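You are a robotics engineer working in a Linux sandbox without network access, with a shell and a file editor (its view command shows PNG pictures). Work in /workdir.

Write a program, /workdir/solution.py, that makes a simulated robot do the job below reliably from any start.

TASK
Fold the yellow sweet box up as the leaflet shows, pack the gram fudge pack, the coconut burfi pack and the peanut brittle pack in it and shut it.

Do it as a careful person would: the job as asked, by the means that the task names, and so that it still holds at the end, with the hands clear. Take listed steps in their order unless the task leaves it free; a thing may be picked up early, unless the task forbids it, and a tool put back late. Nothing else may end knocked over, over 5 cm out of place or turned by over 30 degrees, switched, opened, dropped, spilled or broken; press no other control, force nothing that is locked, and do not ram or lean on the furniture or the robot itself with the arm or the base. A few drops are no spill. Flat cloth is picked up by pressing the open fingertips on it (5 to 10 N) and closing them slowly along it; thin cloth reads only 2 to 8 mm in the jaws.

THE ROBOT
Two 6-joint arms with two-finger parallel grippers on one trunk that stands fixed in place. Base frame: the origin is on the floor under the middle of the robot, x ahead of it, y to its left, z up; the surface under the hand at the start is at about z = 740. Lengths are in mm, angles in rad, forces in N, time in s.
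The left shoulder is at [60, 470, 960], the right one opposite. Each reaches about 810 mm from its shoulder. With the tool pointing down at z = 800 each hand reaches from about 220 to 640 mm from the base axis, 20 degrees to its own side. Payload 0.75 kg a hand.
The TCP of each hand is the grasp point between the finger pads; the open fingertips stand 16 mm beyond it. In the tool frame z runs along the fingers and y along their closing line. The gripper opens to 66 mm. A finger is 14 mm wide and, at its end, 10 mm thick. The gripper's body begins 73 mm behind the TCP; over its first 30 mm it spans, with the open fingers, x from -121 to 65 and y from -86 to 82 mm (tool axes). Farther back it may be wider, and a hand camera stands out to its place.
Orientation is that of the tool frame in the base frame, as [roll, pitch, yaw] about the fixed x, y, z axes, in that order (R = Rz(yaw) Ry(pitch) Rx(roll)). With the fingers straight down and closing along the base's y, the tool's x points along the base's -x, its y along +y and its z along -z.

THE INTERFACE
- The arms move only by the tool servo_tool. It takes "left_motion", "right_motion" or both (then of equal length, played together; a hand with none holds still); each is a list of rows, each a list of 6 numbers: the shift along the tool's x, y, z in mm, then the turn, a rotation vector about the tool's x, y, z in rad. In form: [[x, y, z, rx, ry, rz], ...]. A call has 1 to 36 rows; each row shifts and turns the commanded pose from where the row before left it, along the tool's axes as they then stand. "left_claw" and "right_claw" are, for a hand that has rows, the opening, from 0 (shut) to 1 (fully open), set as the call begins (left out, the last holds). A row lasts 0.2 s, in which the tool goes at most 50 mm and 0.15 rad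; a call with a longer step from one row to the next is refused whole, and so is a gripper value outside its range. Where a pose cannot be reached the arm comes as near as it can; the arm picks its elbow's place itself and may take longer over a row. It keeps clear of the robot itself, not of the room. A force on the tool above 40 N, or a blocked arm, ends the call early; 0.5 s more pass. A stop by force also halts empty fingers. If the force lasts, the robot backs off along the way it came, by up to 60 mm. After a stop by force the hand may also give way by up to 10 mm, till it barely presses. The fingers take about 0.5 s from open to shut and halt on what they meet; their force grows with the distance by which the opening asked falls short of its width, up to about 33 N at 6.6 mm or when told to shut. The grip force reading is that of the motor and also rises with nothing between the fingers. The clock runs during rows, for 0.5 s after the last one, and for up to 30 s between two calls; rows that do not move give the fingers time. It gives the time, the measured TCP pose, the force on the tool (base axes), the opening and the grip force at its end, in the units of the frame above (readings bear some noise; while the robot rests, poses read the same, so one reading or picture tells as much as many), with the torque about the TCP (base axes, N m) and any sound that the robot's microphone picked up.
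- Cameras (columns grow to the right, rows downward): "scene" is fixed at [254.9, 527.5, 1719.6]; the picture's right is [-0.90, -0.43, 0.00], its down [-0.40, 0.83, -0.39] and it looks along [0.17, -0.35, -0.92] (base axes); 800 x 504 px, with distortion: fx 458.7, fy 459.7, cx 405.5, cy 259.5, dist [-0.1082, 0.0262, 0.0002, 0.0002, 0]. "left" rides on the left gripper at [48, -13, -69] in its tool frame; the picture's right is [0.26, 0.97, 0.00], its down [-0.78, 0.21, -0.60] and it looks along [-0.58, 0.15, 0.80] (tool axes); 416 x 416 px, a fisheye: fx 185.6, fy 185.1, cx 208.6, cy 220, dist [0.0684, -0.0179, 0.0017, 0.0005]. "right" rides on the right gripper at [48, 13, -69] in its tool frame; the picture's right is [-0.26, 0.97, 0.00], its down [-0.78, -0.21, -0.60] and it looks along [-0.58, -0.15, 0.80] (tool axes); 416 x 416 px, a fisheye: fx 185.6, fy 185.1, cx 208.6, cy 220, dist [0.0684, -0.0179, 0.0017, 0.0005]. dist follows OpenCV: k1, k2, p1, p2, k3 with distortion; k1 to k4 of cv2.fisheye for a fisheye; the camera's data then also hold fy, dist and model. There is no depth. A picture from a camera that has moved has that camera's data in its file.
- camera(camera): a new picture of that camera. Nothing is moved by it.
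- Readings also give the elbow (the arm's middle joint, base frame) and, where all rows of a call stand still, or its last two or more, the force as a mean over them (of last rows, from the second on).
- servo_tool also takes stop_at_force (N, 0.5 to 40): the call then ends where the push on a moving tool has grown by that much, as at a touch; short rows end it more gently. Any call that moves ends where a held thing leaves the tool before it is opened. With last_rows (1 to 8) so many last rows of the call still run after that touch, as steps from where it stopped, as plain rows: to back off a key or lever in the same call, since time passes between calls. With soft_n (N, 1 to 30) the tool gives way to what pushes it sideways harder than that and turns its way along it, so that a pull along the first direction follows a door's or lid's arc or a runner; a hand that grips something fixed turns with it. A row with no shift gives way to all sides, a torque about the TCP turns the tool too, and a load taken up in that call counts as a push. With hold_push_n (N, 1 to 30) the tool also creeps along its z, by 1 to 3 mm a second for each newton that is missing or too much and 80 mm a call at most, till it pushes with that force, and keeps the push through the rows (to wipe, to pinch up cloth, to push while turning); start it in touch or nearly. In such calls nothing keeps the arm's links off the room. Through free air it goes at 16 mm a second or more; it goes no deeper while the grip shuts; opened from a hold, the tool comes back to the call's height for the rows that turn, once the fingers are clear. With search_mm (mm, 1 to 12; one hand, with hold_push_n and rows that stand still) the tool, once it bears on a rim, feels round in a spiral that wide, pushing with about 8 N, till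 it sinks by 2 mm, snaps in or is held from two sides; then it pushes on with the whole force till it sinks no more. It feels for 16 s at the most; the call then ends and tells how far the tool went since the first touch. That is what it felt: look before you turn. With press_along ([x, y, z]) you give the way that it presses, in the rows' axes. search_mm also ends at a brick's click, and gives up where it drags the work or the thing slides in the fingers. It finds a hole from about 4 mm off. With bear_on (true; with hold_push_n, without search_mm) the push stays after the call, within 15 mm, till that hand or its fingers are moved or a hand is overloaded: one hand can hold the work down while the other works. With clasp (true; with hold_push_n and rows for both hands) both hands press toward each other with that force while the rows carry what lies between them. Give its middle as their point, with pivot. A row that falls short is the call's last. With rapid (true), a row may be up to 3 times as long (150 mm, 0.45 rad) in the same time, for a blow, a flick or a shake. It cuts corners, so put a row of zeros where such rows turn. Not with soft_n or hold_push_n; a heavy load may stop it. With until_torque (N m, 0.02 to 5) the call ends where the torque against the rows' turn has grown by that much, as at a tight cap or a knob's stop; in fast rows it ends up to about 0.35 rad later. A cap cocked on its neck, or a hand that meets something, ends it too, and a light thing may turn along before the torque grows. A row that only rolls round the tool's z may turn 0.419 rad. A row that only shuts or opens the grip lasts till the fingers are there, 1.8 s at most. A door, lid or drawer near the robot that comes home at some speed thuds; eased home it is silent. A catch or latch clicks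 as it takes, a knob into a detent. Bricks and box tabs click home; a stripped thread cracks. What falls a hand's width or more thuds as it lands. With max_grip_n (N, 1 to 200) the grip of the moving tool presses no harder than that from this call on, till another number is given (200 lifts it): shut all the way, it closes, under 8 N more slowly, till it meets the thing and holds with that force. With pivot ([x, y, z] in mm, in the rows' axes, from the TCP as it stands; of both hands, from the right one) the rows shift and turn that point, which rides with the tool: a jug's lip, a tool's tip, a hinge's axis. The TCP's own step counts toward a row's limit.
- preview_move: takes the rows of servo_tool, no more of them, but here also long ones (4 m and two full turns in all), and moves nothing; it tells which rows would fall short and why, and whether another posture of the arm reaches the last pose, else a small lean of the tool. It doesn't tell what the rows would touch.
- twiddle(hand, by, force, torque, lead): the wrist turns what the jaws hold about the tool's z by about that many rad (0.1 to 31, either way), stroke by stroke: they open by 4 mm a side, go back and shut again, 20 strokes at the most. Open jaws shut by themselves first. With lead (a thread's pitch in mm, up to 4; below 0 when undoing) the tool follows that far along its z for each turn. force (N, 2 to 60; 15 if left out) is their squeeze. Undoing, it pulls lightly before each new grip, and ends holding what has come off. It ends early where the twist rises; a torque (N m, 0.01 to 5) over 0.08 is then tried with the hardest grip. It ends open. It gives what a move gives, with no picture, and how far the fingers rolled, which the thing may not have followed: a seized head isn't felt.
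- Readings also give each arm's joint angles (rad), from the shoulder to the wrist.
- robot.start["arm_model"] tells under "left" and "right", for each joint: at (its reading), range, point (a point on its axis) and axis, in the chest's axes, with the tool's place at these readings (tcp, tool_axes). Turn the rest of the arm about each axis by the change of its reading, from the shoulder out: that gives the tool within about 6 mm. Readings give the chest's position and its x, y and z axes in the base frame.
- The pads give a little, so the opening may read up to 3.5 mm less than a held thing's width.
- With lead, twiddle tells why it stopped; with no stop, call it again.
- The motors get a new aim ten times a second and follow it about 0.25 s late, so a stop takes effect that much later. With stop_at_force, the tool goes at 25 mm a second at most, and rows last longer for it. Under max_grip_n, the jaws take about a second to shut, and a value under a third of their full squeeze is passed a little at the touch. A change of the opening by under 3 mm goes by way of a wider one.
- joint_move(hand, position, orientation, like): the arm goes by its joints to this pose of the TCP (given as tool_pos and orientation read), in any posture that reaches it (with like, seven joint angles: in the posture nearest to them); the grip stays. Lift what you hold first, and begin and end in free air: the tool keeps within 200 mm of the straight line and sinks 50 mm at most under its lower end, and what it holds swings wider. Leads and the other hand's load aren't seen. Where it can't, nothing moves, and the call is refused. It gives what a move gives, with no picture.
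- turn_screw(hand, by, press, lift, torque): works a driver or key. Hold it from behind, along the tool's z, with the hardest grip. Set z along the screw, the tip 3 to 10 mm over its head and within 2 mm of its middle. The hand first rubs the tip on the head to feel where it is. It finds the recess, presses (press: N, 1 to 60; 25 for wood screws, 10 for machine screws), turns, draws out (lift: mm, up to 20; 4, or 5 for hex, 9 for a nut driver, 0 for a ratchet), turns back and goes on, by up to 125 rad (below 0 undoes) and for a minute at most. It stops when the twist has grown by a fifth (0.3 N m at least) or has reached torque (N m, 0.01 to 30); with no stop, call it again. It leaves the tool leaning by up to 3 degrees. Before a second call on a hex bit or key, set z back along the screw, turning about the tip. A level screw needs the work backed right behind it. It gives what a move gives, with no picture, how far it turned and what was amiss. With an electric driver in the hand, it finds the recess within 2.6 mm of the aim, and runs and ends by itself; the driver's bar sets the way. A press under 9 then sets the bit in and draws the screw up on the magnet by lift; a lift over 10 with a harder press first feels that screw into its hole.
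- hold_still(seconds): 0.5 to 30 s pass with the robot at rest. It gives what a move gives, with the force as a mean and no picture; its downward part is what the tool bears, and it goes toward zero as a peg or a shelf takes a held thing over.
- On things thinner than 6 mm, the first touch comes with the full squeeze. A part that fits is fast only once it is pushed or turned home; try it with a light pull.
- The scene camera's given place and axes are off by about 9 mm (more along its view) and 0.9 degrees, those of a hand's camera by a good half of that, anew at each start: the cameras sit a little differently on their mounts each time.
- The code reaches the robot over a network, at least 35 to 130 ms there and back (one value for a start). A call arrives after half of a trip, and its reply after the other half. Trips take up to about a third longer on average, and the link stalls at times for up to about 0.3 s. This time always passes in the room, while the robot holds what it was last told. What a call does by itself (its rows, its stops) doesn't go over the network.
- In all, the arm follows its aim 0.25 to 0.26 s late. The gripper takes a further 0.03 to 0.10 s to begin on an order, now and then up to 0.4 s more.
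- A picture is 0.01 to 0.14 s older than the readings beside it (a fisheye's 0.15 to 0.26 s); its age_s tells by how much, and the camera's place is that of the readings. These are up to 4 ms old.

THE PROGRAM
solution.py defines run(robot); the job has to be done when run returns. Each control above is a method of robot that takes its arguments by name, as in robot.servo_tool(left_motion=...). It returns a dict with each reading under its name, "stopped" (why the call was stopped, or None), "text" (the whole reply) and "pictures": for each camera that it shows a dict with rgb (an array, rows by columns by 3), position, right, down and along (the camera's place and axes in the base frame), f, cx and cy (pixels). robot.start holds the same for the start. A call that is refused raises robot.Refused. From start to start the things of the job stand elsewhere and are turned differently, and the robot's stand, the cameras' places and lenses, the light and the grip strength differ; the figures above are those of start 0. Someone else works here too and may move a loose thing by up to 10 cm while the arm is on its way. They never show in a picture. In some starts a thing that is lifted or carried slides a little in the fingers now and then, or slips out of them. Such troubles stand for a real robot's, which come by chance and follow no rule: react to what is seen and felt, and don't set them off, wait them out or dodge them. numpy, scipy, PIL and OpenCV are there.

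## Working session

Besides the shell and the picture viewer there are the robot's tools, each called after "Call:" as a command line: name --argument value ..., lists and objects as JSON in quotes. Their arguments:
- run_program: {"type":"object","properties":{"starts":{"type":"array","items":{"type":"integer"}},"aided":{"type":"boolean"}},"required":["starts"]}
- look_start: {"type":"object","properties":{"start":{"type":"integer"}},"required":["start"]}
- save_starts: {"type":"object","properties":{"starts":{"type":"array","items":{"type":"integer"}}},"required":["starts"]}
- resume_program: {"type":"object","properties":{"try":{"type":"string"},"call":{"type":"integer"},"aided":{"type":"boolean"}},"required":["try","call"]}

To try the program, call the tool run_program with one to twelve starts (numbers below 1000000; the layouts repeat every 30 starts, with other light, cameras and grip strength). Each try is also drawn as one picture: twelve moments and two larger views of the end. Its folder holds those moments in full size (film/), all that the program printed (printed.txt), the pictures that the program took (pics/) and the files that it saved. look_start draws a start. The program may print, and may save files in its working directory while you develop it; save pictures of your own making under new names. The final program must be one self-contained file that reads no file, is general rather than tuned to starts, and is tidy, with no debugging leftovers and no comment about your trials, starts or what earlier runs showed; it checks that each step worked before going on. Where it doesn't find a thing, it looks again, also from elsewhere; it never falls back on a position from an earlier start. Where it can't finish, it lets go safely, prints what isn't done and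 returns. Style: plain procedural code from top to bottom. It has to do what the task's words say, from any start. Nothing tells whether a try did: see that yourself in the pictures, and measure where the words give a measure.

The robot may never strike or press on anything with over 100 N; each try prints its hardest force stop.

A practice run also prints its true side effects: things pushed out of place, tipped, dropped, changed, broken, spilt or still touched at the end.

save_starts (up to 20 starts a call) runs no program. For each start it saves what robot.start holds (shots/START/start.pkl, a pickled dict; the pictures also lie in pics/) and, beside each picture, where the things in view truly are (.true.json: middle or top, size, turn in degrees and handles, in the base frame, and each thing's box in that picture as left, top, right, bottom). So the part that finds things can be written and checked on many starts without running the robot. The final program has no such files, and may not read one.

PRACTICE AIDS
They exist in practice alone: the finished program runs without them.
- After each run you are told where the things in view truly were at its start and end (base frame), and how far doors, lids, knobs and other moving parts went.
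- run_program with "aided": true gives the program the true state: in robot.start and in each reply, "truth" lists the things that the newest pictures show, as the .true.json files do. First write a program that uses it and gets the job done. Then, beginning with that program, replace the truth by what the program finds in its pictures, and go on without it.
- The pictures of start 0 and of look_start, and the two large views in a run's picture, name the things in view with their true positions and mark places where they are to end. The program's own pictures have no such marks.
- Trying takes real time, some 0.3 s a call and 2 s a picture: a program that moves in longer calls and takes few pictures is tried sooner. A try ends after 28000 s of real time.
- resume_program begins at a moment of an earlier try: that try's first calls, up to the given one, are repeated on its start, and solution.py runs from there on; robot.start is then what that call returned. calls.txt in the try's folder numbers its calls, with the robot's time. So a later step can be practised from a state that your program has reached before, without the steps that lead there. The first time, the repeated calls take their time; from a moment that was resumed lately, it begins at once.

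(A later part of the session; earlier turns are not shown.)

```bash
cd /workdir; ls; wc -l src/*.py dev/*.py
```

```text
b
ck
dev
lastlog
pics
runs
shots
solution.py
src
start0
tmp
tr
  329 src/a_arm.py
  232 src/b_cam.py
   62 src/c_survey.py
   51 src/d_box.py
  350 src/f_fold.py
   50 dev/dry.py
   15 dev/e1.py
   19 dev/e10.py
   32 dev/e11.py
   24 dev/e12.py
   23 dev/e13.py
   26 dev/e14.py
   37 dev/e15.py
    9 dev/e16.py
   15 dev/e17.py
   12 dev/e18.py
    7 dev/e19.py
   18 dev/e2.py
    5 dev/e20.py
   10 dev/e21.py
   16 dev/e22.py
   23 dev/e3.py
   24 dev/e4.py
   25 dev/e5.py
   21 dev/e6.py
   14 dev/e7.py
    7 dev/e8.py
   27 dev/e9.py
  102 dev/h.py
   96 dev/lib0.py
   23 dev/lib1.py
   15 dev/mont.py
   22 dev/off.py
   44 dev/p0.py
   94 dev/vis0.py
 1879 total
```

```bash
cd /workdir; cat src/a_arm.py src/d_box.py
```

```text
"""Folds the yellow sweet box, packs the three sweet packs in it and shuts it.

Lengths are in mm. Poses are 4 x 4 matrices. The box frame has its origin in the
middle of the box's floor, x to the right and y toward the lid.
"""
import cv2
import numpy as np
from scipy.ndimage import map_coordinates
from scipy.optimize import least_squares
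from scipy.spatial.transform import Rotation, Slerp

TABLE = 740.0
HANDS = ("left", "right")
SIDE = {"left": -1.0, "right": 1.0}
UP = np.array([0.0, 0.0, 1.0])

UPPER_ARM, ELBOW_OFFSET, FOREARM, HAND_LENGTH = 300.0, 59.55, 300.0, 199.7
JOINT_LOW = np.array([-3.0, -1.8, 0.3, -3.0, 0.15, -3.0])
JOINT_HIGH = np.array([3.0, 1.18, 3.05, 3.0, 2.15, 3.0])
JOINT_STIFFNESS = np.array([43.0, 265.0, 227.0, 10.4, 37.0, 10.4])
JOINT_LAG = np.radians([0.15, 1.1, 0.27, 0.15, 0.22, 0.15])
TIP, PAD, OPENING = 16.0, 10.0, 66.0

world = {}


class Trouble(Exception):
    """A step did not work and cannot be put right."""


# ---------------------------------------------------------------- geometry

def unit(v):
    v = np.asarray(v, float)
    return v / np.linalg.norm(v)


def sind(degrees):
    return np.sin(np.radians(degrees))


def cosd(degrees):
    return np.cos(np.radians(degrees))


def wrap(degrees):
    return (degrees + 180.0) % 360.0 - 180.0


def rot_y(a):
    c, s = np.cos(a), np.sin(a)
    return np.array([[c, 0, s], [0, 1, 0], [-s, 0, c]])


def rot_z(a):
    c, s = np.cos(a), np.sin(a)
    return np.array([[c, -s, 0], [s, c, 0], [0, 0, 1]])


def rotation(vector):
    return cv2.Rodrigues(np.asarray(vector, float))[0]


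def rotation_vector(matrix):
    return Rotation.from_matrix(matrix).as_rotvec()


def pose(position=(0, 0, 0), axes=np.eye(3)):
    result = np.eye(4)
    result[:3, :3], result[:3, 3] = axes, position
    return result


def inverse(p):
    return pose(-p[:3, :3].T @ p[:3, 3], p[:3, :3].T)


def apply(p, points):
    return np.asarray(points, float) @ p[:3, :3].T + p[:3, 3]


def turn_about(point, axis, degrees):
    axes = rotation(unit(axis) * np.radians(degrees))
    return pose(point - axes @ np.asarray(point, float), axes)


def flat_pose(x, y, yaw, z=TABLE):
    return pose((x, y, z), rot_z(np.radians(yaw)))


def yaw_of(p):
    return np.degrees(np.arctan2(p[1, 0], p[0, 0]))


def tool_axes(along, closing):
    z = unit(along)
    y = unit(closing - z * (np.asarray(closing, float) @ z))
    return np.column_stack([np.cross(y, z), y, z])


def leaning(heading, tilt):
    """The direction that points down, tilted toward a heading."""
    return np.array([cosd(heading) * sind(tilt), sind(heading) * sind(tilt), -cosd(tilt)])


def tool_at(point, axes, spot=(0, 0, TIP)):
    """The tool pose that puts a spot of the tool on a point."""
    return pose(np.asarray(point, float) - axes @ np.asarray(spot, float), axes)


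def raised(p, height):
    return pose(UP * height) @ p


# ---------------------------------------------------------------- the arms

def arm_points(hand, q):
    """The tool pose, the elbow and the wrist for these joint angles."""
    axes = rot_z(SIDE[hand] * q[0]) @ rot_y(q[1])
    elbow = world["shoulder"][hand] + axes @ [ELBOW_OFFSET, 0, UPPER_ARM]
    axes = axes @ rot_y(q[2])
    wrist = elbow + axes[:, 2] * FOREARM
    axes = axes @ rot_z(SIDE[hand] * q[3]) @ rot_y(q[4]) @ rot_z(SIDE[hand] * q[5])
    return pose(wrist + axes[:, 2] * HAND_LENGTH, axes), elbow, wrist


def forward(hand, q):
    return arm_points(hand, q)[0]


def joints_for(hand, p):
    """The joint angles for a tool pose; beyond reach, those of the stretched arm."""
    wrist = p[:3, 3] - p[:3, 2] * HAND_LENGTH - world["shoulder"][hand]
    upper, skew = np.hypot(ELBOW_OFFSET, UPPER_ARM), np.arctan2(ELBOW_OFFSET, UPPER_ARM)
    bend = np.arccos(np.clip((wrist @ wrist - upper ** 2 - FOREARM ** 2) / (2 * upper * FOREARM), -1, 1))
    heading = np.arctan2(wrist[1], wrist[0])
    lift = (np.arctan2(np.hypot(wrist[0], wrist[1]), wrist[2]) - skew
            - np.arctan2(FOREARM * np.sin(bend), upper + FOREARM * np.cos(bend)))
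    m = (rot_z(heading) @ rot_y(lift + bend + skew)).T @ p[:3, :3]
    s = SIDE[hand]
    return np.array([s * heading, lift, bend + skew, s * np.arctan2(m[1, 2], m[0, 2]),
                     np.arccos(np.clip(m[2, 2], -1, 1)), s * np.arctan2(m[2, 1], -m[2, 0])])


def room_in_joints(hand, poses):
    """How far (rad) the joints stay from their ends through these poses; below 0 they are out of reach."""
    q = np.array([joints_for(hand, p) for p in poses])
    if np.any(np.abs(np.diff(q, axis=0)) > np.pi):
        return -1.0
    return min((q - JOINT_LOW).min(), (JOINT_HIGH - q).min())


def jacobian(hand, q):
    """The tool's shift (m) and turn per joint angle."""
    here = forward(hand, q)
    columns = []
    for step in 1e-5 * np.eye(6):
        there = forward(hand, q + step)
        spin = there[:3, :3] @ here[:3, :3].T
        columns.append(np.r_[(there[:3, 3] - here[:3, 3]) / 1000, spin[2, 1], spin[0, 2], spin[1, 0]] / 1e-5)
    return np.array(columns).T


def read_pose(hand):
    reply = world["reply"]
    return pose(reply[hand + "_tool_pos"], Rotation.from_euler("xyz", reply[hand + "_orientation"]).as_matrix())


def read_joints(hand):
    coarse = np.delete(world["reply"][hand + "_joint angles"], 2)
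    fine = joints_for(hand, read_pose(hand))
    return fine if np.abs(fine - coarse).max() < 0.02 else coarse


def true_joints(hand):
    return read_joints(hand) + world["offset"][hand]


def true_pose(hand):
    return forward(hand, true_joints(hand))


def aimed_pose(hand):
    return forward(hand, world["aim"][hand])


def gap(hand):
    return world["reply"][hand + "_finger_gap"]


def friction_and_sag(hand, q):
    """How far each joint lags behind its command, and how far the weight pulls it."""
    tool, elbow, wrist = arm_points(hand, q)
    out = rot_z(SIDE[hand] * q[0])[:, 0]
    levers = (np.array([elbow, wrist, tool[:3, 3]]) - world["shoulder"][hand]) @ out
    load = levers @ [0.0092, 0.0092, 0.004]
    return JOINT_LAG, np.radians([0, 0.2 * load - 0.95, 0.1, 0, 0, 0])


def start_arms(robot):
    start = robot.start
    world.update(robot=robot, reply=start, sounds="", pinned={})
    world["shoulder"] = {h: np.array(start["arm_model"][h]["point"][1]) + [0, 0, 960] for h in HANDS}
    for key in ("offset", "lead", "trim"):
        world[key] = {h: np.zeros(6) for h in HANDS}
    world["push"] = {h: np.zeros(3) for h in HANDS}
    world["spot"] = {h: np.zeros(3) for h in HANDS}
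    world["aim"] = {h: read_joints(h) for h in HANDS}
    world["command"] = {h: read_pose(h) for h in HANDS}


def between(a, b, count):
    turns = Slerp([0, 1], Rotation.from_matrix([a[:3, :3], b[:3, :3]]))
    return [pose(a[:3, 3] + (b[:3, 3] - a[:3, 3]) * t, turns(t).as_matrix())
            for t in np.arange(1, count + 1) / count]


def steps_between(a, b, step, turn):
    angle = np.linalg.norm(rotation_vector(a[:3, :3].T @ b[:3, :3]))
    return max(1, int(np.ceil(max(np.linalg.norm(b[:3, 3] - a[:3, 3]) / step, angle / turn) - 1e-6)))


def joint_path(hand, poses, step=25.0, turn=0.1):
    """Joint angles along straight lines through the poses."""
    way = [aimed_pose(hand)]
    for goal in poses:
        way += between(way[-1], goal, steps_between(way[-1], goal, step, turn))
    if len(way) > 1 and room_in_joints(hand, way[1:]) < 0:
        raise Trouble(f"the {hand} arm cannot reach where it is needed")
    return [joints_for(hand, p) for p in way[1:]]


def spring_for(hand, q, force):
    """How far the joints give way when the hand presses with this force at its spot of contact."""
    lever = forward(hand, q)[:3, :3] @ world["spot"][hand] / 1000
    return jacobian(hand, q).T @ np.r_[force, np.cross(lever, force)] / JOINT_STIFFNESS


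def command_for(hand, q):
    """The pose to command so that the soft joints come to q and press with the hand's push."""
    lag, sag = friction_and_sag(hand, q)
    world["lead"][hand] = np.clip(world["lead"][hand] + 12 * (q - world["aim"][hand]), -lag, lag)
    world["aim"][hand] = q
    spring = spring_for(hand, q, world["push"][hand])
    return forward(hand, q - world["offset"][hand] + world["lead"][hand] + world["trim"][hand] + spring - sag)


def play(paths, grips=None, parts=1, **options):
    """Plays joint paths, one entry a row. Returns False if they were stopped by force or by the arm's reach."""
    count = max(len(path) for path in paths.values())
    rows = {hand: [] for hand in paths}
    for i in range(count):
        goals = {h: command_for(h, path[min(i, len(path) - 1)]) for h, path in paths.items()}
        pieces = max(parts, *(steps_between(world["command"][h], goals[h], 48.0, 0.145) for h in paths))
        for hand in paths:
            for p in between(world["command"][hand], goals[hand], pieces):
                step = inverse(world["command"][hand]) @ p
                rows[hand].append(np.r_[step[:3, 3], rotation_vector(step[:3, :3])].tolist())
                world["command"][hand] = p
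    for first in range(0, max(len(r) for r in rows.values()), 36):
        call = {hand + "_motion": rows[hand][first:first + 36] for hand in paths}
        for hand, width in (grips or {}).items():
            call[hand + "_claw"] = float(np.clip(width / OPENING, 0, 1))
        world["reply"] = reply = world["robot"].servo_tool(**call, **options)
        world["sounds"] += str(reply.get("sound", ""))
        if reply["stopped"] or any("out of reach" in key for key in reply):
            world["command"] = {hand: read_pose(hand) for hand in HANDS}
            if "left the tool" in str(reply["stopped"]):
                return play({hand: rest_of(hand, paths.get(hand, [world["aim"][hand]])) for hand in HANDS}, grips, 3)
            for hand in HANDS:
                world["aim"][hand] = true_joints(hand)
                world["lead"][hand], world["trim"][hand], world["push"][hand] = np.zeros(6), np.zeros(6), np.zeros(3)
            return False
    return True


def rest_of(hand, path):
    return path[np.linalg.norm(np.array(path) - true_joints(hand), axis=1).argmin():]


def move(hand, *poses, grip=None, step=25.0, turn=0.1, wait=0, **options):
    """Moves a hand along straight lines; the grip (mm) is set as the move begins."""
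    path = joint_path(hand, poses, step, turn) or [world["aim"][hand]]
    return play({hand: path + [path[-1]] * wait}, None if grip is None else {hand: grip}, **options)


def set_grip(hand, width, wait=2, **options):
    return move(hand, grip=width, wait=wait, **options)


def press(hand, force, spot=None):
    """Leans the hand on what it touches with this force (N, base axes) at a spot of the tool."""
    q, before = world["aim"][hand], world["push"][hand]
    if spot is not None:
        world["spot"][hand] = np.asarray(spot, float)
    change = np.asarray(force, float) - before
    world["lead"][hand] = np.clip(world["lead"][hand] + 6 * spring_for(hand, q, change), -JOINT_LAG, JOINT_LAG)
    world["push"][hand] = np.asarray(force, float)
    return play({hand: [q]}, parts=int(np.linalg.norm(change) / 4) + 2)


def settle(hand, tolerance=1.2, tries=3):
    """Trims the command until the hand, in free air, stands where it is aimed."""
    for _ in range(tries):
        q = world["aim"][hand]
        miss = q - true_joints(hand)
        effect = jacobian(hand, q) * miss
        if np.linalg.norm(effect[:3].sum(1)) * 1000 < tolerance and np.linalg.norm(effect[3:].sum(1)) < 0.008:
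            return
        matters = np.maximum(np.linalg.norm(effect[:3], axis=0) * 1000, np.abs(miss) * 120) > 0.4 * tolerance
        lead = np.where(matters, np.sign(miss) * friction_and_sag(hand, q)[0], world["lead"][hand])
        onward = matters & (lead * world["lead"][hand] > 0)
        trim = world["trim"][hand] + np.where(onward, miss, np.where(matters, 0.5 * miss, 0))
        world["trim"][hand], world["lead"][hand] = np.clip(trim, -0.1, 0.1), lead
        move(hand)


def swing_path(hand, goal):
    """A path that is straight in the joints."""
    if room_in_joints(hand, [goal]) < 0:
        raise Trouble(f"the {hand} arm cannot reach where it is needed")
    q, target = world["aim"][hand], joints_for(hand, goal)
    count = int(max(np.abs(target - q).max() / 0.11, np.linalg.norm(goal[:3, 3] - aimed_pose(hand)[:3, 3]) / 32)) + 1
    world["trim"][hand] = np.zeros(6)
    return [q + (target - q) * (i + 1) / count for i in range(count)]


def swing(hand, goal, grip=None):
    return play({hand: swing_path(hand, goal)}, None if grip is None else {hand: grip})


# ---------------------------------------------------------------- the box as a chain of panels

def side_panels(side, s):
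    corners = {
        "outer": [(97, -62.2), (169.5, -62.2), (169.5, 62.2), (97, 62.2)],
        "top": [(169.5, -59), (175.3, -59), (175.3, 59), (169.5, 59)],
        "inner": [(175.3, -59), (245.7, -56), (245.7, 56), (175.3, 59)],
        "front ear": [(94.1, -131.7), (128, -129.5), (151.2, -114.5), (151.2, -66), (94.1, -63.5)],
        "back ear": [(94.1, 63.5), (151.2, 66), (151.2, 115), (128, 130), (94.1, 132)],
        "wing": [(87.5, 137), (98, 137), (110, 141.5), (126.5, 153.5), (151.9, 185), (151.9, 226), (87.5, 249)]}
    parents = {"outer": "floor", "top": side + " outer", "inner": side + " top", "front ear": "front",
               "back ear": "back", "wing": "lid"}
    return {side + " " + name: (parents[name], (s * points[0][0], 0), (s, 0), np.array(points)[::s] * [s, 1])
            for name, points in corners.items()}


# name: parent, a point of the crease, the way the flat panel points from it, corners on the flat blank
PANELS = {
    "floor": (None, (0, 0), (1, 0), np.array([(-97, -61), (97, -61), (97, 61), (-97, 61)])),
    "front": ("floor", (0, -61), (0, -1), np.array([(-94.1, -133.2), (94.1, -133.2), (94.1, -61), (-94.1, -61)])),
    "back": ("floor", (0, 61), (0, 1), np.array([(-94.1, 61), (94.1, 61), (94.1, 133.8), (-94.1, 133.8)])),
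    "lid": ("back", (0, 133.8), (0, 1), np.array([(-87.5, 133.8), (87.5, 133.8), (87.5, 253.6), (-87.5, 253.6)])),
    "tuck": ("lid", (0, 253.6), (0, 1), np.array([
        (-83.7, 253.6), (83.7, 253.6), (83.7, 300), (79.5, 310.5), (73.5, 316.5), (63, 321.2), (-63, 321.2),
        (-73.5, 316.5), (-79.5, 310.5), (-83.7, 300)])),
    **side_panels("left", -1), **side_panels("right", 1)}


def panel_poses(box, folds):
    """For each panel, the pose that takes it from the flat blank to where it is."""
    poses = {"floor": box}
    for name, (parent, point, out, _) in PANELS.items():
        if parent:
            poses[name] = poses[parent] @ turn_about(np.r_[point, CARD / 2], (out[1], -out[0], 0), folds[name])
    return poses


def crease(name, along=0.0, **folds):
    """A frame on a crease: x the way the unfolded panel points, z to its inner side.

    It lies at the blank's coordinate along; folds replace the angles last seen."""
    parent, point, out, _ = PANELS[name]
    point, out = np.r_[point + along * np.abs(out[::-1]), CARD / 2], np.r_[out, 0.0]
    frame = pose(point, np.column_stack([out, np.cross(UP, out), UP]))
    return panel_poses(world["box"], {**world["fold"], **folds})[parent] @ frame


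def folded(frame, degrees):
    return frame @ pose(axes=rot_y(-np.radians(degrees)))
```

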